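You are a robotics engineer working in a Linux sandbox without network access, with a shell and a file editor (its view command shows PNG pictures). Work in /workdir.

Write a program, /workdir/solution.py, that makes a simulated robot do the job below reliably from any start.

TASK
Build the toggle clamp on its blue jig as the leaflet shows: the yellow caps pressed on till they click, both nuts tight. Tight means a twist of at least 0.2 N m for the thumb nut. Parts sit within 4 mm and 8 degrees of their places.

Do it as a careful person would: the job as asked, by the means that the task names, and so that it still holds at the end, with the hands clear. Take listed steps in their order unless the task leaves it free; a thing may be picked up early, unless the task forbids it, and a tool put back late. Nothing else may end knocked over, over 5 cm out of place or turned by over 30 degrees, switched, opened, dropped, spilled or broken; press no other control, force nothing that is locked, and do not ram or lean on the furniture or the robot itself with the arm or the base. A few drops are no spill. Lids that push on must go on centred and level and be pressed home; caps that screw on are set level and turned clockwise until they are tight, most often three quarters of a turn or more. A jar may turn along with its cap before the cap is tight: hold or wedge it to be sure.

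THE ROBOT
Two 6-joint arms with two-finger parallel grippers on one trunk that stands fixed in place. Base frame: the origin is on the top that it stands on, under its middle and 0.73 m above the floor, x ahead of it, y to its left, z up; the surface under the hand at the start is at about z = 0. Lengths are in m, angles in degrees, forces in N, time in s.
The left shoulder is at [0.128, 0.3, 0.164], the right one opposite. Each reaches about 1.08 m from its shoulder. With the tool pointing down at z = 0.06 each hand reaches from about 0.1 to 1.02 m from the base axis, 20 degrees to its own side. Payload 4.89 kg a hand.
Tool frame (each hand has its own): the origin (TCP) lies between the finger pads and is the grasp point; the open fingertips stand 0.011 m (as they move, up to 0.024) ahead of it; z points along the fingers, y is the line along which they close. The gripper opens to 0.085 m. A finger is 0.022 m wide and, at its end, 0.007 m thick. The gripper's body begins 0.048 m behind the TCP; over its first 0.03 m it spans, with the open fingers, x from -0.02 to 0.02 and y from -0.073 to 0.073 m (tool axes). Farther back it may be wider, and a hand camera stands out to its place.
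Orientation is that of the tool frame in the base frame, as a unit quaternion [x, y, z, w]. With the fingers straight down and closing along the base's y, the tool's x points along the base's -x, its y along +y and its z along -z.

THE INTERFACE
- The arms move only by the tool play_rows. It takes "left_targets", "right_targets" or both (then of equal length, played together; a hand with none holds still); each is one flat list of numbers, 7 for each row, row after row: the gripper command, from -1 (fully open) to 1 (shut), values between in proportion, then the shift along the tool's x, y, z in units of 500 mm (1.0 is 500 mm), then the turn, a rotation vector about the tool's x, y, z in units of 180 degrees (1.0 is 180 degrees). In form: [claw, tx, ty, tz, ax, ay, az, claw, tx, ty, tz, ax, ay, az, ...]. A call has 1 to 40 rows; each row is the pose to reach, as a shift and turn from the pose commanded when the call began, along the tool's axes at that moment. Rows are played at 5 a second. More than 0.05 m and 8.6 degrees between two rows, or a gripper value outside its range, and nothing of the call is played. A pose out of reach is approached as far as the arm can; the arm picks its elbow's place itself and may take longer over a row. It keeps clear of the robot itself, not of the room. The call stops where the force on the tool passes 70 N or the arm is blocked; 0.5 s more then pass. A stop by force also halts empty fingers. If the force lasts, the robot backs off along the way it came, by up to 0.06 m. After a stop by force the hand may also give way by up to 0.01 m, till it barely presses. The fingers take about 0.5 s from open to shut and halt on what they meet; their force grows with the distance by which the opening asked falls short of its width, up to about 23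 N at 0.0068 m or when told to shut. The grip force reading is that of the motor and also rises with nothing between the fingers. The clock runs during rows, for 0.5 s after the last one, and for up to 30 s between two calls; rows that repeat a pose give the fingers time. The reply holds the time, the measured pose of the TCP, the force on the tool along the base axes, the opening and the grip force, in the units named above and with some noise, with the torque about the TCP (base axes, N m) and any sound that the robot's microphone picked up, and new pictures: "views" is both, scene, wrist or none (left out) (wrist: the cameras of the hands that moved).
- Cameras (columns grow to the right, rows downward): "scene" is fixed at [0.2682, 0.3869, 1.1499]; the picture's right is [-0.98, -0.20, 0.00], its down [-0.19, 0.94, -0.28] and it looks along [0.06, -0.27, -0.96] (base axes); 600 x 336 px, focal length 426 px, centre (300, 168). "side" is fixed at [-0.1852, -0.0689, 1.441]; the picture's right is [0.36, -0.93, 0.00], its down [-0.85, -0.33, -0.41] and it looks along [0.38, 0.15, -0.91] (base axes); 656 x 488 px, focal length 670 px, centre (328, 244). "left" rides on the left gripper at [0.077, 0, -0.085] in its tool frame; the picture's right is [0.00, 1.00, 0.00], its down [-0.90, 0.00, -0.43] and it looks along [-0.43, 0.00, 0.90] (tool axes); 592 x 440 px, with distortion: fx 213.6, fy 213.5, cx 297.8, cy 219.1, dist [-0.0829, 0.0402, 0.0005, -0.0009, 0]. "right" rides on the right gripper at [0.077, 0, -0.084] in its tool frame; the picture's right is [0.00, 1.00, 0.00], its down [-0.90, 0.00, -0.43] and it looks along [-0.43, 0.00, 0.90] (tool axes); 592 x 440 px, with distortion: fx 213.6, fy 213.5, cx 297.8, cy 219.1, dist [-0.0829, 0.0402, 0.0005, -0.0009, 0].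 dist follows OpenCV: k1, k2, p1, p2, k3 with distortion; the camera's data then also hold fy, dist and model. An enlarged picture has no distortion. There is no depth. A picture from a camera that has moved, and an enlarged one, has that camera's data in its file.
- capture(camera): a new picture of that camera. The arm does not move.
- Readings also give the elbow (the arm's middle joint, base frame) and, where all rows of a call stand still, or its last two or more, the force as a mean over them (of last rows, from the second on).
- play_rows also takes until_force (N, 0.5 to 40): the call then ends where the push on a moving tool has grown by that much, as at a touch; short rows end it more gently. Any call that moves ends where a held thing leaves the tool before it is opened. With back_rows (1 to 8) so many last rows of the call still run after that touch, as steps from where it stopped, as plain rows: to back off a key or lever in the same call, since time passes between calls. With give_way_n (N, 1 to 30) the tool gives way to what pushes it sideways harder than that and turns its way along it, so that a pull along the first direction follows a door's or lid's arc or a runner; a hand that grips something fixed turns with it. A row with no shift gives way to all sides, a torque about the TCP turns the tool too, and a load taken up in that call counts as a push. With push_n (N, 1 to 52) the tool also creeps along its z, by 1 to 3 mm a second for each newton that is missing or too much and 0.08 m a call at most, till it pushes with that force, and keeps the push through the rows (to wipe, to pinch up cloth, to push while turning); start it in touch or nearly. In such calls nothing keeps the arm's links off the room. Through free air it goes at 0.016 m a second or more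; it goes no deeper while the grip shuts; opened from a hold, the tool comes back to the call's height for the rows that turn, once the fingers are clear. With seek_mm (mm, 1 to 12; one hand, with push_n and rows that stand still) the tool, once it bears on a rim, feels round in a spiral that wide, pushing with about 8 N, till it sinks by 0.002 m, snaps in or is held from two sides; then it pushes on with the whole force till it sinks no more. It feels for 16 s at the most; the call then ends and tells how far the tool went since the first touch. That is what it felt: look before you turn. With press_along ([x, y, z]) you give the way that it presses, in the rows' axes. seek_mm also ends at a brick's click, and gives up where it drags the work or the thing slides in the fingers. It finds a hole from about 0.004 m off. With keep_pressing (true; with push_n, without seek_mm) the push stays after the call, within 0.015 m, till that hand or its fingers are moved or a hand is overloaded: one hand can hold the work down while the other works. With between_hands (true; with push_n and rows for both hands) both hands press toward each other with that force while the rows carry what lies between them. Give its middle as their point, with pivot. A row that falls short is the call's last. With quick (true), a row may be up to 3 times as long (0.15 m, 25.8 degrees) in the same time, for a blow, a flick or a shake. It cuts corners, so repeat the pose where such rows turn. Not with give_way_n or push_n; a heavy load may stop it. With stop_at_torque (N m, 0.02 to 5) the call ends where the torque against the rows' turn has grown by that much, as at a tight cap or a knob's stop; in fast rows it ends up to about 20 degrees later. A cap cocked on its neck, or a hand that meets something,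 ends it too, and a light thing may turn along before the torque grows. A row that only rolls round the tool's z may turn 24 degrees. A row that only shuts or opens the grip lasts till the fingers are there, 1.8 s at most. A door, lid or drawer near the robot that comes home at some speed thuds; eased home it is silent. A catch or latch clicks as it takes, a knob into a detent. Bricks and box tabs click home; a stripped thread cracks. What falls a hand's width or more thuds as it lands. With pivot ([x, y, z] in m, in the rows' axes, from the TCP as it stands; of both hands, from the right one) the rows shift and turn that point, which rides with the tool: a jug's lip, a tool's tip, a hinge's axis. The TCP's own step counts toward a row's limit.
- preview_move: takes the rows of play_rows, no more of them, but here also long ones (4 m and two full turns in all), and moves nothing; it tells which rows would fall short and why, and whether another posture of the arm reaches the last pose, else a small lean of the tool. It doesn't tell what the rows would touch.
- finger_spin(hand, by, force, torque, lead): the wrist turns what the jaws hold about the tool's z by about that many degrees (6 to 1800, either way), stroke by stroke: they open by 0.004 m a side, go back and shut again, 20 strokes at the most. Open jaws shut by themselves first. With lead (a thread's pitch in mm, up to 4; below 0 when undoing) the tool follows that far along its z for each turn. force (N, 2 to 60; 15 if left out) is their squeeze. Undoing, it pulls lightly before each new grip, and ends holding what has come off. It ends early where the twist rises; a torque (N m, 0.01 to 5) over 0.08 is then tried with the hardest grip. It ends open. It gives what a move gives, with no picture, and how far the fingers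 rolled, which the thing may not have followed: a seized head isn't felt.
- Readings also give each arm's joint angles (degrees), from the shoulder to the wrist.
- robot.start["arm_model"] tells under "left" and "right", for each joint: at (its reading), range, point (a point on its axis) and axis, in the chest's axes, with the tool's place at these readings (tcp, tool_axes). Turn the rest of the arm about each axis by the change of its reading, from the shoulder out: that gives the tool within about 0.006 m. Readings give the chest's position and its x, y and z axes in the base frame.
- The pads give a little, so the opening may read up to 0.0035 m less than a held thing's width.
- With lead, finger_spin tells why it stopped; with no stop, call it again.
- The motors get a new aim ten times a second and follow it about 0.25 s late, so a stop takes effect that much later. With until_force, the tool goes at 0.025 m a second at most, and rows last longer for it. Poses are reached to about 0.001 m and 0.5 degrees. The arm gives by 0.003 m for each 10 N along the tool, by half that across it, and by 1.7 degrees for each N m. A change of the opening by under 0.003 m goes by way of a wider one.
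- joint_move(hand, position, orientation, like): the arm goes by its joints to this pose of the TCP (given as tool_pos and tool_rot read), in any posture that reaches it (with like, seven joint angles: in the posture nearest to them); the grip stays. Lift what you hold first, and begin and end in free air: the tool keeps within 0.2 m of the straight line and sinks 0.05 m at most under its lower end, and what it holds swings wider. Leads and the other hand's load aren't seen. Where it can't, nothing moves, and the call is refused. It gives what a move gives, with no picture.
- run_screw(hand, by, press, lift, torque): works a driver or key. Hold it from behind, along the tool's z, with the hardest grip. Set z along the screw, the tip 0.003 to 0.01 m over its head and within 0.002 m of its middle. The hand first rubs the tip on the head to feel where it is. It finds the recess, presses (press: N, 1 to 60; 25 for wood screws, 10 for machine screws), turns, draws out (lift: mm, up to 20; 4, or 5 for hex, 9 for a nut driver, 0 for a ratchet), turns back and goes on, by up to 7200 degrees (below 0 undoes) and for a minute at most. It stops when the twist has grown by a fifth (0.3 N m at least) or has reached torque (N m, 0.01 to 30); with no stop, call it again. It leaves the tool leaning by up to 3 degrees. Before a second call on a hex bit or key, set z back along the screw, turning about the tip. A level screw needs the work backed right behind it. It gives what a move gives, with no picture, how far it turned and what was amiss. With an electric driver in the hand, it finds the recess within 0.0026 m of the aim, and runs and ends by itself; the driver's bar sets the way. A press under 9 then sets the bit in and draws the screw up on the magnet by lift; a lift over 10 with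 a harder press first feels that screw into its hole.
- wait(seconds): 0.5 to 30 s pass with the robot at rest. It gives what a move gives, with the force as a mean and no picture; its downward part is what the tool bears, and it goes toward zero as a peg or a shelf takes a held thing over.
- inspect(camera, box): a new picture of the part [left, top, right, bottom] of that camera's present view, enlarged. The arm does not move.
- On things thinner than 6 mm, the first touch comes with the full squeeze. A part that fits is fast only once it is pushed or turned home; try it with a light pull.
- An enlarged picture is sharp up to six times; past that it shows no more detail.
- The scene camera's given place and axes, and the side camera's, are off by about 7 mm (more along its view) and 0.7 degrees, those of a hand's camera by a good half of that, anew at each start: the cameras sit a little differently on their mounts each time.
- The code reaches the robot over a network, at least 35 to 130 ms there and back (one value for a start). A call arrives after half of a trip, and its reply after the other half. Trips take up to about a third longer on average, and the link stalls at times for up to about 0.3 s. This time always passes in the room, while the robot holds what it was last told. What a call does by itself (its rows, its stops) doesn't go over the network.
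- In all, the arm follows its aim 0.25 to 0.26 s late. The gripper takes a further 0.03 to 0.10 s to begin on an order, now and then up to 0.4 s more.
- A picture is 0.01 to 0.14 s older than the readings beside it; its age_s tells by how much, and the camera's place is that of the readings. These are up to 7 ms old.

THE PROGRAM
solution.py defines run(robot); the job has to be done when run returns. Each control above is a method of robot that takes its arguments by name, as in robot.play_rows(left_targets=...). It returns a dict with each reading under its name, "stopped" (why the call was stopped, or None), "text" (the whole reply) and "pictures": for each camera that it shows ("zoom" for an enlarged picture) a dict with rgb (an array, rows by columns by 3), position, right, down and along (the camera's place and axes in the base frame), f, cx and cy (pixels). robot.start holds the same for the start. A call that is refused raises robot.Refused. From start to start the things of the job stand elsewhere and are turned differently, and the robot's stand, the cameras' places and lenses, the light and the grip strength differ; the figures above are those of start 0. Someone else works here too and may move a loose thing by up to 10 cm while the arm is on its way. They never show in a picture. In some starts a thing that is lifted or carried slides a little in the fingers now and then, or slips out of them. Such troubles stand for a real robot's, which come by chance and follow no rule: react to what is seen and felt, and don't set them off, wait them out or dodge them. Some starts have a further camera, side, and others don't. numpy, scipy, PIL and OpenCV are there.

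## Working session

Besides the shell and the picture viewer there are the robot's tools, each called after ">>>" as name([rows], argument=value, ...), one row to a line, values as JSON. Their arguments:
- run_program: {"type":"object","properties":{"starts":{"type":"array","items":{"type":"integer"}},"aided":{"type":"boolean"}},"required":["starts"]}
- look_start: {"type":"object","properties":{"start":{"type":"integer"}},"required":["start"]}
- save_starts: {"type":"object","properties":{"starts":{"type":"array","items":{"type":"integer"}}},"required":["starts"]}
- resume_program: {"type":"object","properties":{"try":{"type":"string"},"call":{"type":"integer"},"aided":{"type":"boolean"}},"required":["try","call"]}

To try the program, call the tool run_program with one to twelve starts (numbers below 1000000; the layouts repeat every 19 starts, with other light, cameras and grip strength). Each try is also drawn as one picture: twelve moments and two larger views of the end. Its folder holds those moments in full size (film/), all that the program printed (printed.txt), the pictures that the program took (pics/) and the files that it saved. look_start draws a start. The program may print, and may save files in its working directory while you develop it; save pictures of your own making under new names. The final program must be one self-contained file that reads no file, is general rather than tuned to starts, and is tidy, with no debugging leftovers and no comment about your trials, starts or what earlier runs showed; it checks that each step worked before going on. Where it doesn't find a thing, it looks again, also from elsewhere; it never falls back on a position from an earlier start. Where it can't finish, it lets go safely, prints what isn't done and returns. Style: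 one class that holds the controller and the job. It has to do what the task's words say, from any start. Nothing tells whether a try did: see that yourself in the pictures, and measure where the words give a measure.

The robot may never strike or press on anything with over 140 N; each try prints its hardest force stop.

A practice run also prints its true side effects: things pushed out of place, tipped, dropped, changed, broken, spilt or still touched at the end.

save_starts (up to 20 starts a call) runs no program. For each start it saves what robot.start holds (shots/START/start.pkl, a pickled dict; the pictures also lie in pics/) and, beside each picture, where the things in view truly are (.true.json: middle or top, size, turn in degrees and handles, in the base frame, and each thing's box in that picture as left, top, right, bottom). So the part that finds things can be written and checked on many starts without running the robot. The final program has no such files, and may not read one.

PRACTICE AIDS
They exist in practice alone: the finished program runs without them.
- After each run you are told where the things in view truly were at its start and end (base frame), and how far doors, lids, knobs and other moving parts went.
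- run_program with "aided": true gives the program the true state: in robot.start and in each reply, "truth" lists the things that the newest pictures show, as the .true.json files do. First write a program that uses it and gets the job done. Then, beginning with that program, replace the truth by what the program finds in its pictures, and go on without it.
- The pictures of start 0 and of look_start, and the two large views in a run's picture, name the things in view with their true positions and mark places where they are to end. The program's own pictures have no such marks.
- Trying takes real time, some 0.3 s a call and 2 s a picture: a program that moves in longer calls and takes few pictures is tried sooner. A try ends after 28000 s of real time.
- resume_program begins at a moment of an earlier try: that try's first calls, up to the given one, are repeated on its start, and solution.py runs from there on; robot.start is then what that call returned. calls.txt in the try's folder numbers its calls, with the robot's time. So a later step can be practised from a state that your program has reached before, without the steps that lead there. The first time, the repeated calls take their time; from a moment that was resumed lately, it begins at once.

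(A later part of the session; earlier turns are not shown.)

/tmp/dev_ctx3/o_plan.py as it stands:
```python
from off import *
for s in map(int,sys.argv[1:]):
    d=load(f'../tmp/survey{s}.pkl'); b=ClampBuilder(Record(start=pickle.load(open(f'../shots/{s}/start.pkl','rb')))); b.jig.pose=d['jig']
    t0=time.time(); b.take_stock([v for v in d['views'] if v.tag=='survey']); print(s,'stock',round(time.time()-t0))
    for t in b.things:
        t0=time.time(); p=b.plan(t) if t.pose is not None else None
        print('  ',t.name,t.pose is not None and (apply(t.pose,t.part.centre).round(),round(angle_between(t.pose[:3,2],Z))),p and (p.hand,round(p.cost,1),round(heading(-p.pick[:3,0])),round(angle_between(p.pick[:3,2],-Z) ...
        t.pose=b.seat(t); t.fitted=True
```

```bash
cd /workdir && grep -n "def nut_shape" -A22 dev/p2_parts.py; grep -n "def cap_shape" -A14 dev/p2_parts.py; cat dev/p4_reach.py | sed -n 1,400p | grep -n "def holds" -A75; cat dev/t_dev.py; cat dev/t_drop.py
```

```text
167:def nut_shape():
168-    solids = [painted("yellow", prism(circle((0, 0), 12.85), 3.7, 14, holes=[((0, 0), BORE)], spacing=1.5)),
169-              prism(circle((0, 0), 8), 0, 3.7, holes=[((0, 0), 4.8)], rims=(0.7, 0), spacing=1.5)]
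170-    return shape("nut", solids, period=0, falls=[25 * X, 50 * X, 90 * X, 180 * X], grain=55,
171-                 grips=[grip((0, 0, 9), 0, 26, 5.5), grip((0, 0, 1.8), 0, 16, 1.2, fits=False, roll=180)])
172-
173-
174-def tip_reach(opening):
175-    """How far the fingertips stand ahead of the TCP."""
176-    return np.sqrt(57 ** 2 - (opening / 2 - 5.5) ** 2) - 32.85
177-
178-
179-@functools.lru_cache(maxsize=None)
180-def gripper_shape(opening):
181-    """The fingers, their links and the palm in the tool frame, for an opening in whole mm."""
182-    tip, inner = tip_reach(opening), opening / 2
183-    upright = np.array([[0, 0, 1, 0], [1, 0, 0, 0], [0, 1, 0, 0], [0, 0, 0, 1.0]])
184-    links = np.array([(inner - 0.5, tip - 38), (inner + 15, tip - 37), (inner + 31, tip - 44),
185-                      (max(inner + 31, 62), -75), (1, -75), (1, -55)])
186-    pieces = [(rectangle(inner, inner + 7, tip - 38, tip), 11),
187-              (rectangle(inner + 6, inner + 13.5, tip - 38, tip - 6), 8),
188-              (links, 20), (rectangle(0, 37, -85, -48), 20)]
189-    return shape("gripper", [prism(outline * [side, 1], -half, half, rims=(0, 0), sides=0, frame=upright)
160:def cap_shape():
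161-    solids = [prism(circle((0, 0), 8), 0, 11, holes=[((0, 0), 4.1)], rims=(0.6, 0), sides=1, spacing=1.2),
162-              painted("yellow", prism(circle((0, 0), 8), 1, 11, rims=(0, 1), sides=0, spacing=1.2)),
163-              prism(circle((0, 0), 6), 11, 12.5, rims=(0, 0.4), sides=0, spacing=1.2)]
164-    return shape("cap", solids, period=0, falls=[90 * X, 180 * X, 45 * X], grips=[grip((0, 0, 6), 0, 16, 4.3)])
165-
166-
167-def nut_shape():
168-    solids = [painted("yellow", prism(circle((0, 0), 12.85), 3.7, 14, holes=[((0, 0), BORE)], spacing=1.5)),
169-              prism(circle((0, 0), 8), 0, 3.7, holes=[((0, 0), 4.8)], rims=(0.7, 0), spacing=1.5)]
170-    return shape("nut", solids, period=0, falls=[25 * X, 50 * X, 90 * X, 180 * X], grain=55,
171-                 grips=[grip((0, 0, 9), 0, 26, 5.5), grip((0, 0, 1.8), 0, 16, 1.2, fits=False, roll=180)])
172-
173-
174-def tip_reach(opening):
136:def holds(part):
137-    """The ways to hold a part, the best first: its pose in the tool frame, and whether it can be fitted like that."""
138-    ways = []
139-    for (rank, grip), flip, pitch, slide, shy in itertools.product(
140-            enumerate(part.grips), (0, 180) if part.period else (0,), range(-180, 180, 15), (0, 7, -7), (0, 2, 3.5)):
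141-        tool = grip.frame @ turn(flip * Z) @ turn(pitch * Y) @ shift(slide, 0, grip.depth - shy - tip_reach(grip.width))
142-        fits = grip.fits and (pitch == slide == 0 if part.name == "nut" else abs(pitch) <= 30)
143-        cost = min(rank, 3) + flip / 120 + (abs(pitch) / 4 if fits else DETOUR) + abs(slide) / 2.5 + shy ** 2 / 1.5
144-        ways.append(Record(held=inverse(tool), width=grip.width, fits=fits, cost=cost))
145-    return sorted(ways, key=lambda way: way.cost)
146-
147-
148-def set_upright(part, way):
149-    """The pose over level ground at which a part held this way is best let go to end upright, and its cost."""
150-    tool = inverse(way.held)
151-    hand = apply(tool, [(x, y, end) for x0, x1, _, y1, end in hand_boxes(way.width, way.width + 12)
152-                        for x in (x0, x1) for y in (y1, -y1)])
153-    slant, axis = angle_between(-tool[:3, 2], Z), unit(np.cross(Z, tool[:3, 2]))
154-    choices = []
155-    for tilt in np.linspace(max(0, slant - MOST_LEAN + 1), slant, 12):
156-        pose = turn(tilt * axis) @ shift(*-part.centre)
157-        bottom = (part.points @ pose[2, :3]).min()
158-        fall = max(0, bottom + 1.5 - (hand @ pose[2, :3]).min())
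159-        choices.append((shift(z=fall - bottom - pose[2, 3]) @ pose, (tilt / 15) ** 2 + (slant - tilt) / 15 + fall / 2))
160-    return min(choices, key=lambda choice: choice[1])


import pickle, time, builtins, os
np.set_printoptions(suppress=True, precision=2, linewidth=200)
_log = open('log.txt', 'w')
def print(*a):
    builtins.print(*a, file=_log, flush=True)
def pstr(part, pose):
    return 'None' if pose is None else f"{apply(pose, part.centre).round(1)} y{heading(pose[:3, 0]):.1f} t{angle_between(pose[:3, 2], Z):.1f}"
class Dev(ClampBuilder):
    def __init__(self, robot):
        super().__init__(robot); self.log = []; self.n = 0; self.states = {}; self.trace = False
    def look(self, point, radius):
        import sys
        v = super().look(point, radius); v.opening = round(self.width()); v.hand = self.hand
        f = sys._getframe(1); f = f.f_back if f.f_code.co_name == 'look_from' else f
        v.tag = f.f_code.co_name; v.call = self.n; v.index = len(self.log); v.fits = []
        v.state = {t.name: t.pose for t in self.named.values()}; v.held = self.load and (self.load.thing.name, self.load.held)
        for old in self.log[-40:-12]: old.cache.clear()
        self.log.append(v); return v
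    def call(self, control, **k):
        r = super().call(control, **k); self.n += 1; m = re.search(r'\(row.*?degrees', r.get('text', '')); self.why = control[:4] + (m[0] if m else '')
        if m and control == 'play_rows': print(f'   [{self.n}] SHORT', m[0])
        if 'seek_mm' in k: print(f'   [{self.n}] SEEK', r['text'][-300:].split('head pan')[-1].replace('\n', ' | '))
        if r.get('stopped') and "row's line" not in r['stopped'] and 'torque asked' not in r['stopped']: print(f'   [{self.n}] STOP', control, r['stopped'][:110])
        if self.trace is not False:
            if not self.trace: self.grip = r[self.hand + '_finger_force']
            self.trace.append(f'{100 * self.twist():.0f}')
        for line in r.get('text', '').split('\n'):
            if 'sound' in line or 'heard' in line: print(f'   [{self.n}] SOUND', line)
        return r
    def travel(self, goal, onward=()):
        n = self.n; had = self.load; ok = super().travel(goal, onward)
        if not ok and self.n > n and self.load is had: print(f'   [{self.n}] travel failed', self.hand, goal[:3, 3], round(heading(-goal[:3, 0])), self.tool()[:3, 3], self.why)
        return ok
    def best_fit(self, thing, poses, views):
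        p, s = super().best_fit(thing, poses, views); views[-1].fits.append((thing.name, p))
        print(f'   [{self.n}] fit v{views[-1].index} {views[-1].tag}', thing.name, len(poses), pstr(thing.part, p), f'{s:.2f}', np.array([likeness(thing.part, p, v, self.clamp()) for v in views]), p[2, :3])
        return p, s
    def take_stock(self, views):
        super().take_stock(views)
        print('stock', '; '.join(f'{t.name} {pstr(t.part, t.pose)}' for t in self.things if not t.fitted))
    def grasp(self, thing, plan):
        ok = super().grasp(thing, plan)
        print(f'   [{self.n}] grasp', thing.name, self.hand, f'fits {plan.fits} cost {plan.cost:.1f} yaw {heading(-plan.pick[:3, 0]):.0f} lean {angle_between(plan.pick[:3, 2], -Z):.0f} w {self.width():.1f}', ok)
        return ok
    def check_load(self):
        h = self.load.held; ok = super().check_load(); v = self.log[-1]; part = self.load.thing.part
        v.fits.append((self.load.thing.name, v.tool @ self.load.held))
        print(f'   [{self.n}] load v{v.index}', ok, f'{likeness(part, v.tool @ self.load.held, v, self.bodies()):.2f}', apply(self.load.held, part.centre) - apply(h, part.centre), rotation_vector(self.load.held @ inverse(h)), f'w {self.width():.1f}')
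        return ok
    def let_go(self, thing):
        seat = self.seat(thing); n = len(self.log); ok = super().let_go(thing); part = thing.part
        p = refine(part, seat, self.log[n:], (3, 2, 1.5, 1, 0.7, 0.5), (3, 3, 3, 3, 3, 3), self.bodies(thing))
        for v in self.log[n:]: v.fits.append((thing.name, p))
        print(f'   [{self.n}] verified v{n}+{len(self.log) - n - 1}', thing.name, ok, f'apart {apart(part, p, seat):.1f}', np.array([likeness(part, p, v, self.bodies(thing)) for v in self.log[n:]]), (thing.pose - seat)[:3, 3]); return ok
    def insert(self, thing, goal):
        n = self.n; ok = super().insert(thing, goal)
        print(f'   [{self.n}] insert', thing.name, ok, 'calls', self.n - n, (self.tool() - goal)[:3, 3], self.reading[self.hand + '_contact_force']); return ok
    def spin(self, degrees):
        ok = super().spin(degrees)
        print(f'   [{self.n}] spin', degrees, ok, self.reading.get('fingers rolled'), self.tool()[:3, 3], f'w {self.width():.1f}'); return ok
    def wring(self):
        self.trace = []; ok = super().wring(); print(f'   [{self.n}] wring', ok, 'grip', self.grip, ' '.join(self.trace)); self.trace = False; return ok
    def twist(self): return self.reading[self.hand + '_ft_torque'][2]
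    def screw_on(self, thing):
        seat = self.seat(thing); ok = super().screw_on(thing)
        print(f'   [{self.n}] screwed', thing.name, ok, thing.pose is not None and (thing.pose - seat)[:3, 3]); return ok
    def lose_load(self):
        t = self.load.thing; super().lose_load(); print(f'   [{self.n}] LOST', t.name, self.tool()[:3, 3], pstr(t.part, t.pose))
    def put_down(self):
        t = self.load.thing; super().put_down(); print(f'   [{self.n}] PUT DOWN', t.name, pstr(t.part, t.pose))
    def fits_as_held(self, goal, around):
        ok = super().fits_as_held(goal, around)
        if not ok: print('   NOT AS HELD', apply(self.load.held, self.load.thing.part.centre), angle_between(goal[:3, 2], -Z))
        return ok
    def plan(self, thing):
        p = super().plan(thing)
        if p is None: print('   NO PLAN', thing.name, pstr(thing.part, thing.pose))
        return p
    def snapshot(self):
        self.states[self.n] = dict(aim=dict(self.aims), jaws=dict(self.jaws), mount=dict(self.mount), hand=self.hand, things={t.name: (t.pose, t.fitted) for t in self.named.values()})
    def restore(self, st):
        self.aims, self.jaws, self.mount, self.hand = st['aim'], st['jaws'], st['mount'], st['hand']
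        for n, (p, f) in st['things'].items(): self.named[n].pose, self.named[n].fitted = p, f
    def build(self, thing):
        self.snapshot(); print(f'[{self.n}] t={self.reading["clock"]} real={time.time() - T0:.0f} == {thing.name}'); super().build(thing)
    def dump(self):
        keys = 'f centre nominal camera tool opening hand tag call index fits state held'.split()
        pickle.dump(dict(views=[dict(rgb=cv2.imencode('.png', v.rgb)[1], **{k: getattr(v, k) for k in keys}) for v in self.log], jig=self.jig.pose, states=self.states,
            start={'arm_model': self.robot.start['arm_model'], 'chest position': self.robot.start['chest position'], 'pictures': {h: {k: self.robot.start['pictures'][h][k] for k in ('f', 'cx', 'cy')} for h in SIDES}}), open('views.pkl', 'wb'))
T0 = time.time()
class Dropper(Dev):
    DROPS = dict(foot=1, arm=1, link=1, handle=1, cap=1, strap=2, nut=2)
    def __init__(self, robot):
        super().__init__(robot); self.drops = {}; self.truth = {}
        self.rng = np.random.default_rng(int(1e4 * abs(sum(robot.start['right_tool_pos']))) + SEED)
    def call(self, control, **k):
        r = super().call(control, **k)
        if control == 'inspect' and 'truth' in r:
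            T = r['truth']; self.truth = T['things'] if isinstance(T, dict) else T
        return r
    def look(self, point, radius):
        v = super().look(point, radius); v.tag = sys._getframe(2 if sys._getframe(1).f_code.co_name == 'look_from' else 1).f_code.co_name
        v.state['truth'] = [(t['name'], t.get('centre'), t.get('yaw'), t.get('tilt')) for t in self.truth]
        v.state['fitted'] = [t.name for t in self.things if t.fitted]
        if v.tag in ('locate', 'examine') and self.drops.get(self.now.name):
            print('      truth', [(np.round(1000 * np.array(c)).tolist(), y, tl) for n, c, y, tl in v.state['truth'] if n.split()[-1] == self.now.part.name])
        return v
    def build(self, thing):
        self.now = thing
        try: super().build(thing)
        except RuntimeError as e:
            print('FAILED', e)
            if thing.part.name not in ('cap', 'nut'): raise
    def search(self, thing, views):
        p = super().search(thing, views)
        if len(views) == 1: print(f'   [{self.n}] search v{views[0].index}', thing.name, pstr(thing.part, p))
        return p
    def fit(self, thing):
        if self.drops.get(thing.name, 0) < self.DROPS[thing.part.name]:
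            poses = next(self.routes(shift(z=thing.rise + 7) @ self.load.place), None)
            if poses is None: return super().fit(thing)
            self.drops[thing.name] = self.drops.get(thing.name, 0) + 1
            far = [i for i, p in enumerate(poses) if length((p - poses[-1])[:2, 3]) > self.reach]
            k = max(1, (far[-1] if far else 1) - 1)
            if k > 10: self.play(poses[:k - 8]); poses = poses[k - 8:]; k = 8
            if not self.load: return False
            batch = poses[:k + 3]; rows = self.rows(batch); key = self.hand + '_targets'
            for i in range(k, len(batch)): rows[key][7 * i] = -1.0
            r = self.call('play_rows', **rows); self.aim = self.tool() if r['stopped'] else batch[-1]
            print(f'   [{self.n}] DROP', thing.name, batch[min(k, len(batch) - 1)][:3, 3]); self.lose_load(); return False
        if thing.part.name == 'nut':
            self.put_down(); print('   nut recovered'); return True
        return super().fit(thing)
    @property
    def reach(self):
        return self.R.setdefault((self.now.name, self.drops[self.now.name]), self.rng.uniform(10, 190))
    R = {}
import sys
SEED = 0
def run(robot):
    b = Dropper(robot)
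    try: b.run()
    except Exception:
        import traceback; print(traceback.format_exc()); raise
    finally: b.snapshot(); print('end', b.n, b.reading['clock'], round(time.time() - T0), 'cpu', round(time.process_time())); b.dump()
```

```bash
cd /workdir && sed -n 250,300p runs/031_start83/calls.txt; cat runs/031_start83/pics/316_zoom.json; ls runs/031_start83 runs/031_start83/film; cat dev/o_plan.py
```

```text
250 596.0 s play_rows
251 597.7 s play_rows
252 598.7 s play_rows
253 599.1 s preview_move
254 602.6 s play_rows
255 602.7 s preview_move
256 603.7 s play_rows
257 603.9 s inspect
258 605.1 s preview_move
259 606.7 s play_rows
260 606.8 s inspect
261 608.6 s preview_move
262 609.4 s play_rows
263 613.3 s play_rows
264 614.5 s play_rows
265 614.8 s preview_move
266 616.7 s play_rows
267 616.9 s preview_move
268 618.5 s play_rows
269 618.6 s inspect
270 622.4 s preview_move
271 625.8 s play_rows
272 625.9 s inspect
273 631.7 s preview_move
274 635.7 s play_rows
275 635.8 s inspect
276 653.5 s preview_move
277 656.1 s play_rows
278 656.3 s inspect
279 667.0 s preview_move
280 668.4 s play_rows
281 672.5 s play_rows
282 673.7 s play_rows
283 673.9 s preview_move
284 675.0 s play_rows
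285 683.6 s preview_move
286 688.2 s play_rows
287 689.2 s play_rows
288 689.3 s inspect
289 703.8 s preview_move
290 706.6 s play_rows
291 706.8 s inspect
292 716.9 s preview_move
293 717.7 s play_rows
294 721.8 s play_rows
295 722.8 s play_rows
296 723.8 s play_rows
297 725.4 s play_rows
298 726.4 s play_rows
299 726.6 s preview_move
300 728.8 s play_rows
{"position": [0.241, -0.2038, 0.0889], "right": [0.4979, 0.8673, 0.0006], "down": [0.2912, -0.1677, 0.9418], "along": [0.8168, -0.4688, -0.3361], "f": 1265.9, "cx": 297.3, "cy": 306.6, "age_s": 0.04}runs/031_start83:
calls.txt
film
film.png
pics
printed.txt
solution.py

runs/031_start83/film:
00_0s.png
01_27s.png
02_54s.png
03_118s.png
04_150s.png
05_194s.png
06_248s.png
07_308s.png
08_398s.png
09_654s.png
10_822s.png
11_990s.png
from off import *
import multiprocessing as mp
def one(s):
    P,J=pickle.load(open(f'../tmp/stock{s}.pkl','rb')); b=ClampBuilder(Record(start=pickle.load(open(f'../shots/{s}/start.pkl','rb')))); b.jig.pose=J; T=truth(s)
    for t in b.things:
        t.pose=P[t.name]; c=apply(t.pose,t.part.centre); tr=min((x for x in T if x[0]==t.part.name),key=lambda x:length(x[1]-c))
        if tr[3]<2: t.pose=shift(*tr[1])@turn(tr[2]*Z)@shift(*-t.part.centre); t.pose=shift(z=b.misfit(t.part,t.pose))@t.pose
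        else: t.pose=shift(*(tr[1]-c))@t.pose
    out=f'{s}:'; t0=time.time()
    for t in b.things:
        p=b.plan(t)
        if p is None or p.cost>12 or not p.fits: out+=f' [{t.name} {apply(t.pose,t.part.centre).round()} t{angle_between(t.pose[:3,2],Z):.0f} '+(f'{p.hand} fits={p.fits} c{p.cost:.1f} lean{angle_between(p.pick[:3,2],-Z):.0f}]' if p else 'NONE]')
        if p: b.hand=p.hand
        t.pose=b.seat(t); t.fitted=True
    return out+f' {time.time()-t0:.0f}s'
if __name__=='__main__':
    with mp.Pool(2) as p:
        for o in p.imap(one,list(map(int,sys.argv[1:])) or range(19)): print(o,flush=True)
```

```bash
cd /workdir && grep -l -E "nut .* t1[5-8][0-9]" runs/*/log.txt; grep -h -E "grasp .* fits False" runs/*/log.txt | sort -k3 | awk '{$1="";print}' | head -70; grep -n "MOST_LEAN\b.*=\|DETOUR.*=" dev/*.py | head; sed -n 100,136p dev/p4_reach.py; cat dev/off.py; cat dev/t_res.py dev/t_state.py
```

```text
runs/021_start22/log.txt
runs/021_start23/log.txt
runs/021_start26/log.txt
 grasp arm right fits False cost 17.8 yaw 43 lean 8 w 7.4 True
 grasp foot left fits False cost 21.8 yaw -63 lean 30 w 7.9 True
 grasp foot left fits False cost 21.8 yaw -63 lean 30 w 8.1 True
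 grasp foot right fits False cost 18.5 yaw -173 lean 8 w 5.8 True
 grasp foot right fits False cost 18.5 yaw -173 lean 8 w 5.9 True
 grasp handle right fits False cost 48.7 yaw -46 lean 40 w 22.1 True
 grasp left nut left fits False cost 21.5 yaw -147 lean 30 w 25.7 True
 grasp left nut left fits False cost 21.5 yaw -179 lean 30 w 24.7 True
 grasp left nut left fits False cost 21.9 yaw -180 lean 24 w 24.4 True
 grasp left nut left fits False cost 21.9 yaw 179 lean 24 w 24.6 True
 grasp left nut left fits False cost 22.0 yaw -172 lean 24 w 25.3 True
 grasp left nut left fits False cost 22.0 yaw -176 lean 24 w 24.9 True
 grasp left nut left fits False cost 22.0 yaw 175 lean 24 w 24.8 True
 grasp link left fits False cost 17.0 yaw 82 lean 0 w 7.9 True
 grasp link left fits False cost 17.2 yaw -42 lean 45 w 61.6 True
 grasp link left fits False cost 19.2 yaw 132 lean 15 w 7.6 True
 grasp link left fits False cost 19.3 yaw 132 lean 15 w 7.5 True
 grasp link left fits False cost 19.4 yaw 30 lean 14 w 7.8 True
 grasp link left fits False cost 21.8 yaw -67 lean 30 w 7.6 True
 grasp link left fits False cost 21.8 yaw 83 lean 30 w 7.7 True
 grasp link left fits False cost 35.7 yaw -150 lean 44 w 18.0 True
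 grasp link right fits False cost 16.2 yaw -150 lean 0 w 61.6 True
 grasp link right fits False cost 17.0 yaw -146 lean 0 w 7.8 True
 grasp link right fits False cost 17.0 yaw -40 lean 0 w 7.1 True
 grasp link right fits False cost 17.0 yaw -40 lean 0 w 7.6 True
 grasp link right fits False cost 21.7 yaw 152 lean 30 w 7.6 True
 grasp link right fits False cost 21.7 yaw 152 lean 30 w 7.6 True
 grasp link right fits False cost 21.7 yaw 152 lean 30 w 7.6 True
 grasp link right fits False cost 21.7 yaw 152 lean 30 w 7.7 True
 grasp link right fits False cost 21.8 yaw 152 lean 30 w 7.7 True
 grasp link right fits False cost 21.8 yaw 152 lean 30 w 7.8 True
 grasp link right fits False cost 22.8 yaw 3 lean 30 w 7.6 True
 grasp link right fits False cost 25.5 yaw -50 lean 15 w 61.6 True
 grasp link right fits False cost 25.6 yaw 178 lean 15 w 61.7 True
 grasp link right fits False cost 26.8 yaw 178 lean 16 w 61.8 True
 grasp link right fits False cost 27.3 yaw -50 lean 0 w 61.8 True
 grasp link right fits False cost 28.9 yaw 178 lean 16 w 61.6 True
 grasp link right fits False cost 32.9 yaw 161 lean 15 w 61.6 True
 grasp right cap left fits False cost 23.9 yaw -175 lean 10 w 16.0 True
 grasp right cap left fits False cost 28.2 yaw -1 lean 10 w 15.7 True
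 grasp right cap left fits False cost 41.1 yaw -178 lean 15 w 15.7 True
 grasp right cap left fits False cost 50.9 yaw -176 lean 18 w 16.0 True
 grasp right cap right fits False cost 26.2 yaw 180 lean 2 w 16.0 True
 grasp right cap right fits False cost 26.2 yaw 180 lean 2 w 16.3 True
 grasp right cap right fits False cost 29.7 yaw 180 lean 11 w 15.7 True
 grasp right nut left fits False cost 21.5 yaw -179 lean 30 w 24.7 True
 grasp right nut left fits False cost 21.6 yaw 172 lean 30 w 25.2 True
 grasp right nut left fits False cost 21.8 yaw -180 lean 30 w 24.4 True
 grasp right nut left fits False cost 74.3 yaw -39 lean 30 w 24.2 True
 grasp right nut right fits False cost 16.9 yaw -176 lean 1 w 25.2 True
 grasp right nut right fits False cost 18.9 yaw -145 lean 15 w 25.6 True
 grasp right nut right fits False cost 18.9 yaw -146 lean 15 w 25.4 True
 grasp right nut right fits False cost 19.0 yaw -120 lean 14 w 24.6 True
 grasp right nut right fits False cost 19.0 yaw -120 lean 15 w 24.1 True
 grasp right nut right fits False cost 20.8 yaw 11 lean 12 w 24.6 True
 grasp right nut right fits False cost 21.9 yaw -1 lean 13 w 25.2 True
 grasp right nut right fits False cost 38.8 yaw -142 lean 16 w 24.2 True
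 grasp right nut right fits False cost 74.3 yaw -3 lean 30 w 25.0 True
 grasp strap left fits False cost 22.3 yaw -144 lean 19 w 20.0 True
 grasp strap right fits False cost 30.2 yaw -81 lean 14 w 6.0 True
 grasp strap right fits False cost 51.5 yaw 95 lean 45 w 18.8 True
dev/lib.py:701:DETOUR = 14  # the cost of laying a part down to grip it anew
dev/lib.py:702:MOST_LEAN = 68
dev/lib.py:1346:        if lean > MOST_LEAN or any(by == hand and length((pose - tool)[:3, 3]) < 12
dev/p4_reach.py:5:DETOUR = 14  # the cost of laying a part down to grip it anew
dev/p4_reach.py:6:MOST_LEAN = 68
dev/p5_job.py:490:        if lean > MOST_LEAN or any(by == hand and length((pose - tool)[:3, 3]) < 12


def facing(tool):
    """The yaw of a tool that points down."""
    return heading(-tool[:3, 0])


def hand_boxes(width, opening):
    """Half of a hand that shuts from an opening to a width, as boxes: from x, to x, from y, to y and up to z."""
    tip, half = tip_reach(width), opening / 2
    return [(-11, 11, width / 2, half + 7, tip), (-8, 8, width / 2, half + 13.5, tip - 6),
            (-20, 20, 0, max(half + 31, 62), tip - 38), (-75, 104, 0, 30, -66), (-46, 46, 0, 46, -72)]


def hand_gap(points, width, opening):
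    """The least distance from points in the tool frame to the hand, 6 at the most."""
    x, y, z = points[points[:, 2] < 30].T
    y = np.abs(y)
    return min(functools.reduce(np.maximum, (x0 - x, x - x1, y0 - y, y - y1, z - end)).min(initial=6)
               for x0, x1, y0, y1, end in hand_boxes(width, opening))


def alike(part, pose):
    """The poses in which the part looks the same."""
    return pose @ part.symmetries


def apart(part, first, second):
    """How far the part has to move at most from one pose to the other."""
    if part.period == 0:
        axis = part.centre + part.radius * np.array([Z, -Z])
        return np.linalg.norm(apply(first, axis) - apply(second, axis), axis=1).max()
    points = part.points[::20]
    return min(np.linalg.norm(apply(first, points) - apply(pose, points), axis=1).max() for pose in alike(part, second))


def holds(part):
import sys; sys.path.insert(0,'/workdir/dev')
from lib import *
import pickle, glob, json, time
np.set_printoptions(suppress=True,precision=2,linewidth=220)
def load(path):
    d=pickle.load(open(path,'rb')); vs=[]
    for v in d['views']:
        v=dict(v); v['rgb']=cv2.imdecode(v['rgb'],1); vs.append(Record(cache={},known=[],gripper=gripper_shape(v['opening']),**v))
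    d['views']=vs; return d
def draw(view,items=(),k=2,others=()):
    im=cv2.resize(view.rgb,None,fx=k,fy=k,interpolation=cv2.INTER_CUBIC)
    cols=[(255,0,255),(0,255,0),(0,255,255),(255,128,0),(255,0,0)]
    for i,(part,pose) in enumerate(items):
        e=visible_edges(view,part,pose,others)[0]
        if len(e)==0: continue
        for p in project(view,apply(pose,e[:,:3]))[0]:
            q=(p+0.5)*k-0.5
            cv2.circle(im,(int(round(q[0]*16)),int(round(q[1]*16))),12,cols[i%5],-1,cv2.LINE_AA,4)
    return im
def sheet(ims,out,ncols,w=None):
    h=max(i.shape[0] for i in ims); ww=max(i.shape[1] for i in ims)
    ims=[np.pad(i,((0,h-i.shape[0]),(0,ww-i.shape[1]),(0,0))) for i in ims]
    while len(ims)%ncols: ims.append(np.zeros_like(ims[0]))
    m=np.vstack([np.hstack(ims[i:i+ncols]) for i in range(0,len(ims),ncols)])
    if w: m=cv2.resize(m,None,fx=w/m.shape[1],fy=w/m.shape[1],interpolation=cv2.INTER_AREA)
    cv2.imwrite(out,m[...,::-1])
def truth(s):
    seen={}
    for f in glob.glob(f'/workdir/shots/{s%19}/pics/*.true.json'):
        for t in json.load(open(f))['things']: seen[(t['name'],tuple(t['centre']))]=t
    return [(n.split()[-1],1000*np.array(c),t['yaw'],t['tilt']) for (n,c),t in seen.items()]
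PARTS={p.name:p for p in (foot_shape(),arm_shape(),link_shape(),handle_shape(),strap_shape(),cap_shape(),nut_shape())}
def run(robot):
    b = resumed(robot)
    try:
        for t in b.things:
            if not t.fitted: b.build(t)
        b.clear_hands()
    except Exception:
        import traceback; print(traceback.format_exc()); raise
    finally: b.snapshot(); print('end', b.n, b.reading['clock'], round(time.time() - T0), 'cpu', round(time.process_time())); b.dump()
import base64
STATE, START = pickle.loads(base64.b64decode(b'gASVSxEAAAAAAAB9lCiMA2FpbZR9lCiMBGxlZnSUjBZudW1weS5fY29yZS5tdWx0aWFycmF5lIwMX3JlY29uc3RydWN0lJOUjAVudW1weZSMB25kYXJyYXmUk5RLAIWUQwFilIeUUpQoSwFLBEsEhpRoB4wFZHR5cGWUk5SMAmY4lImIh5RSlChLA4wBPJROTk5K/////0r/////SwB0lGKJQ4A7QOr6/P/vv5FqXDOprVO/kB4d8pmkUz8zMzMzM793QAQdHfKZpFO/YKi8F/v/7z816tpxt4BdPwrXo3A9ynFAHGxcM6mtU78sYVtGrXpdP2CovBf7/++/XI/C9SjggkAAAAAAAAAAAAAAAAAAAAAAAAAAAAAAAAAAAAAAAADwP5R0lGKMBXJpZ2h0lGgGaAlLAIWUaAuHlFKUKEsBSwRLBIaUaBOJQ4AAAAAAAADwv0b15BCpXN47AzZ+vmi1mDxxPQrXo8B3QET15BCpXN67cAFdn///7z/uK5euKalDvwrXo3A9ynHAAjZ+vmi1mLzuK5euKalDv3ABXZ///++/61G4HoXdgkAAAAAAAAAAAAAAAAAAAAAAAAAAAAAAAAAAAAAAAADwP5R0lGJ1jARqYXdzlH2UKGgDS1VoGEtVdYwFbW91bnSUfZQoaANoBmgJSwCFlGgLh5RSlChLAUsESwSGlGgTiUOArqfryNT/7z/IWbg8WrJgvz00EBpK73i/qh0HwQJJ+b82pfdBVbdgP7MHtnr7/+8/nbZg/GopOT+xuL1u0Xn0P8poHYV07ng/08omALH5Ob/aWH382P/vP4ziADHRjRhAAAAAAAAAAAAAAAAAAAAAAAAAAAAAAAAAAAAAAAAA8D+UdJRiaBhoBmgJSwCFlGgLh5RSlChLAUsESwSGlGgTiUOA1KMQucj/7z+T2t76i6R9P1a57Ia+JUM/jhqdbEbO/D9YGc82VaB9v2JzKVab/+8/0wQhrkQSe78/j4JBKETqP7qe72++tkS/MIagYacNez+rFnrW0f/vP73rhqUD7vA/AAAAAAAAAAAAAAAAAAAAAAAAAAAAAAAAAAAAAAAA8D+UdJRidYwEaGFuZJRoGIwGdGhpbmdzlH2UKIwDamlnlGgGaAlLAIWUaAuHlFKUKEsBSwRLBIaUaBOJQ4B+6oyu67FTP5tRG3z+/+8/mtEA+e72k74QfFUpiY9zQHlSG3z+/++/cMCIruuxUz9sJzG3QraKvv2CvAr/40jAnxOe1Pepir4aSh42CvuTPsT9/////+8/748tU+//OEAAAAAAAAAAAAAAAAAAAAAAAAAAAAAAAAAAAAAAAADwP5R0lGKIhpSMBGZvb3SUaAZoCUsAhZRoC4eUUpQoSwFLBEsEhpRoE4lDgNwF9h5CtW4/AKoERPH/7z/tzksm5XbnPrdxRnpijHNAQEQNRPH/779t0NIeQrVuPzkRiB0do30+uhGv7bHGSMD6LSSQ32ByPjURDToTd+e+eGX3////7z9yhhUx3f84QAAAAAAAAAAAAAAAAAAAAAAAAAAAAAAAAAAAAAAAAPA/lHSUYoiGlIwDYXJtlGgGaAlLAIWUaAuHlFKUKEsBSwRLBIaUaBOJQ4AYSiAxDSNWv8mK9BX+/+8/N15b3oN+wj4x3IFK3ItzQBi+9BX+/++/ZET4MQ0jVr/RJzj1W1e3PhPIeyemIknA/XxvzCVktz4KegpbeXrCvnGI/////+8/fZWWsuv/PUAAAAAAAAAAAAAAAAAAAAAAAAAAAAAAAAAAAAAAAADwP5R0lGKIhpSMBGxpbmuUaAZoCUsAhZRoC4eUUpQoSwFLBEsEhpRoE4lDgPVFahh6uji/HBPI2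f//7z9MYnBCeCyRvhWahIQSjnNA/wnI2f//77/5S6EYero4v677GuH0pKm+8S2mt4f8SMAXgV0ZyaWpvkBh2eODJ5E+kvT/////7z9JtKMmCwA+QAAAAAAAAAAAAAAAAAAAAAAAAAAAAAAAAAAAAAAAAPA/lHSUYoiGlIwGaGFuZGxllGgGaAlLAIWUaAuHlFKUKEsBSwRLBIaUaBOJQ4CVTVmkAlNwPzMfR1jv/+8/80oTB92VyD4wjh+3YYhzQEA9Rljv/++/ZfRGpQJTcD/CyjXFhF7TvlIUCXU0+EjAwWivZQVr0746gbY2Sm7Ivrfx/f///+8/VT3sbxcAREAAAAAAAAAAAAAAAAAAAAAAAAAAAAAAAAAAAAAAAADwP5R0lGKIhpSMCGxlZnQgY2FwlGgGaAlLAIWUaAuHlFKUKEsBSwRLBIaUaBOJQ4ASugPt///vPw2YFEDNbTE/r5EFMJSGfr62QsMNB3F1QG8OG0DNbTG/k7kD7f//7z+ac5fnTxqLvj3k/wccE1LAdLRuX+OCfj5o1VHbWRuLPg7//////+8/Gmyswf7/SUAAAAAAAAAAAAAAAAAAAAAAAAAAAAAAAAAAAAAAAADwP5R0lGKIhpSMCXJpZ2h0IGNhcJRoBmgJSwCFlGgLh5RSlChLAUsESwSGlGgTiUOAnZgm8f//7z9B8yij5tMuvyvVSmUM9ZM+oRSdLOksdkDJcBKj5tMuP9eZJvH//+8/7muqF88Mgj5IDfAoKOlbwLGoTXiX9ZO+Tjri0mcKgr4f/v/////vPzM4Rx3+/0lAAAAAAAAAAAAAAAAAAAAAAAAAAAAAAAAAAAAAAAAA8D+UdJRiiIaUjAVzdHJhcJRoBmgJSwCFlGgLh5RSlChLAUsESwSGlGgTiUOAp87pzFXiaD91wR1T9v/vP8e03JPBVDO+oYvtMKSJc0DJpB1T9v/vv5eE6cxV4mg/slEQUhZrtb6EGCAo8bhIwIFp788Aa7W+6B0wGkX+QT5V4//////vP/2NBHIFAEVAAAAAAAAAAAAAAAAAAAAAAAAAAAAAAAAAAAAAAAAA8D+UdJRiiIaUjAhsZWZ0IG51dJRoBmgJSwCFlGgLh5RSlChLAUsESwSGlGgTiUOAvJZ0Qf3/7z9aV6SvN3wjv1mXEgu2ZFo/Et7vjRyMc0B4/RMQOKkjP3y28T///+8/Gbpe5gtHS7+jbkZ4cAhJwJLUG4wwZFq/if5HexBJSz/sKF+N/P/vP+7I3Rk//kxAAAAAAAAAAAAAAAAAAAAAAAAAAAAAAAAAAAAAAAAA8D+UdJRiiIaUjAlyaWdodCBudXSUaAZoCUsAhZRoC4eUUpQoSwFLBEsEhpRoE4lDgPMTfWL+/+8/oOmTnAVvBj9ollvLqFJUP59sZLqmjHNA+EPeVaMHA79vGR9H4//vP7Qbt9PHb3W/9mZk1LtHX8DK1SsBh1NUvzGzxqi6b3U/5xRzquH/7z8y2/OghyJNQAAAAAAAAAAAAAAAAAAAAAAAAAAAAAAAAAAAAAAAAPA/lHSUYoiGlHV1fZQojAlhcm1fbW9kZWyUfZQojARsZWZ0lH2UKIwCYXSUXZQoR0BFEzMzMzMzR0Aia4UeuFHsRwAAAAAAAAAAR0BVNHrhR64UR0BXhHrhR64UR0BWgAAAAAAAR0BFFcKPXCj2ZYwFcmFuZ2WUXZQoXZQoR8BlQAAAAAAAR0BlQAAAAAAAZV2UKEfAV8AAAAAAAEdAXAAAAAAAAGVdlChHAAAAAAAAAABHAAAAAAAAAABlXZQoR0AAAAAAAAAAR0BkgAAAAAAAZV2UKEfAUIAAAAAAAEdAcRAAAAAAAGVdlChHwGVAAAAAAABHQGVAAAAAAABlXZQoR8Bl4AAAAAAAR0Bl4AAAAAAAZWWMBXBvaW50lF2UKF2UKEc/rrhR64UeuEc/2uFHrhR64UcAAAAAAAAAAGVdlChHv6Cw8nuy/sVHP9RVMmF8G9pHAAAAAAAAAABlXZQoR7+gsPJ7sv7FRz/UVTJhfBvaRwAAAAAAAAAAZV2UKEc/uxW1c+qzaEc/159Vmz0HyEc/2tq59Vmz0GVdlChHP9lRgqmTC+FHP7tQsPJ7sv9HP9kWhysCDEplXZQoRz/T3Zf2K2roRz+Jzgdfb9IgRz/ZFocrAgxKZV2UKEc/2J1JUYKpk0e/q/SH/Lkjo0c/0rHEMspXqGVljARheGlzlF2UKF2UKEcAAAAAAAAAAEcAAAAAAAAAAEe/8AAAAAAAAGVdlChHP+V5prULDyhHP+e5jH4oJAtHAAAAAAAAAABlXZQoRwAAAAAAAAAARwAAAAAAAAAARwAAAAAAAAAAZV2UKEc/5XmmtQsPKEc/57mMfigkC0cAAAAAAAAAAGVdlChHv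+V5prULDyhHv+e5jH4oJAtHAAAAAAAAAABlXZQoRz/nuYx+KCQLR7/leaa1Cw8oRz9G8AaNuLrHZV2UKEe/QGJN0vGp/Ec/QGJN0vGp/Ec/8AAAAAAAAGVljAZzbGlkZXOUXZQoiYmJiYmJiWWMA3RjcJRdlChHP9ie7L+xW1dHv6wBo24uscRHP8MzMzMzMzNljAl0b29sX2F4ZXOUXZQoXZQoR7/wAAAAAAAAR78zqSowVTJhR79AYk3S8an8ZV2UKEe/M6kqMFUyYUc/8AAAAAAAAEe/QGJN0vGp/GVdlChHP0BiTdLxqfxHv0BiTdLxqfxHv/AAAAAAAABlZXWMBXJpZ2h0lH2UKGiHXZQoR8BAmuFHrhR7R8AZFHrhR64URwAAAAAAAAAAR0BYe4UeuFHsR0BW71wo9cKPR0BWfhR64UeuR8BAmuFHrhR7ZWiJXZQoXZQoR8BlQAAAAAAAR0BlQAAAAAAAZV2UKEfAV8AAAAAAAEdAXAAAAAAAAGVdlChHAAAAAAAAAABHAAAAAAAAAABlXZQoR0AAAAAAAAAAR0BkgAAAAAAAZV2UKEfAUIAAAAAAAEdAcRAAAAAAAGVdlChHwGVAAAAAAABHQGVAAAAAAABlXZQoR8Bl4AAAAAAAR0Bl4AAAAAAAZWVokl2UKF2UKEc/rrhR64UeuEe/2uFHrhR64UcAAAAAAAAAAGVdlChHP8FbVz6rNnpHv9N87ZFocrBHAAAAAAAAAABlXZQoRz/BW1c+qzZ6R7/TfO2RaHKwRwAAAAAAAAAAZV2UKEc/mZmZmZmZmke/2OB19v0h/0c/2wo9cKPXCmVdlChHP9aURnOB19xHv+NPDYRNATtHP9pPdl/YraxlXZQoRz/bCJoCdSVGR7/f0HyEtdzGRz/aT3Zf2K2sZV2UKEc/4DLKV6eGwke/4akqMFUyYUc/0+xW1c+qzmVlaJtdlChdlChHAAAAAAAAAABHAAAAAAAAAABHP/AAAAAAAABlXZQoRz/hh5Pdl/YrRz/qxW1c+qzaRwAAAAAAAAAAZV2UKEcAAAAAAAAAAEcAAAAAAAAAAEcAAAAAAAAAAGVdlChHP+GHk92X9itHP+rFbVz6rNpHAAAAAAAAAABlXZQoR7/hh5Pdl/YrR7/qxW1c+qzaRwAAAAAAAAAAZV2UKEe/6sVtXPqs2kc/4YeT3Zf2K0e/VUyYXwb2lGVdlChHP1bwBo24usdHvzOpKjBVMmFHv/AAAAAAAABlZWikXZQoiYmJiYmJiWVopl2UKEc/4DRtxdY4hke/4akqMFUyYUc/xahYeT3Zf2VoqF2UKF2UKEe/8AAAAAAAAEcAAAAAAAAAAEe/VvAGjbi6x2VdlChHAAAAAAAAAABHP/AAAAAAAABHvzOpKjBVMmFlXZQoRz9W8AaNuLrHR78zqSowVTJhR7/wAAAAAAAAZWV1dYwOY2hlc3QgcG9zaXRpb26UXZQoR78qNuLrHEMtR4AAAAAAAAAARz/E+qzZ6D5CZYwIcGljdHVyZXOUfZQoaAN9lCiMAWaUR0BqszMzMzMzjAJjeJRHQHKczMzMzM2MAmN5lEdAa2MzMzMzM3VoGH2UKGjTR0BqszMzMzMzaNRHQHKczMzMzM1o1UdAa2MzMzMzM3V1dYaULg=='))
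def resumed(robot):
    class Wrap:
        def __getattr__(self, k): return getattr(robot, k)
    w = Wrap(); w.start = dict(robot.wait(seconds=0.5)); w.start.update(START)
    for p in w.start['pictures'].values(): p['rgb'] = np.zeros((440, 592, 3), np.uint8)
    b = Dev(w); b.restore(STATE); b.n = 351 + 1
    return b
```

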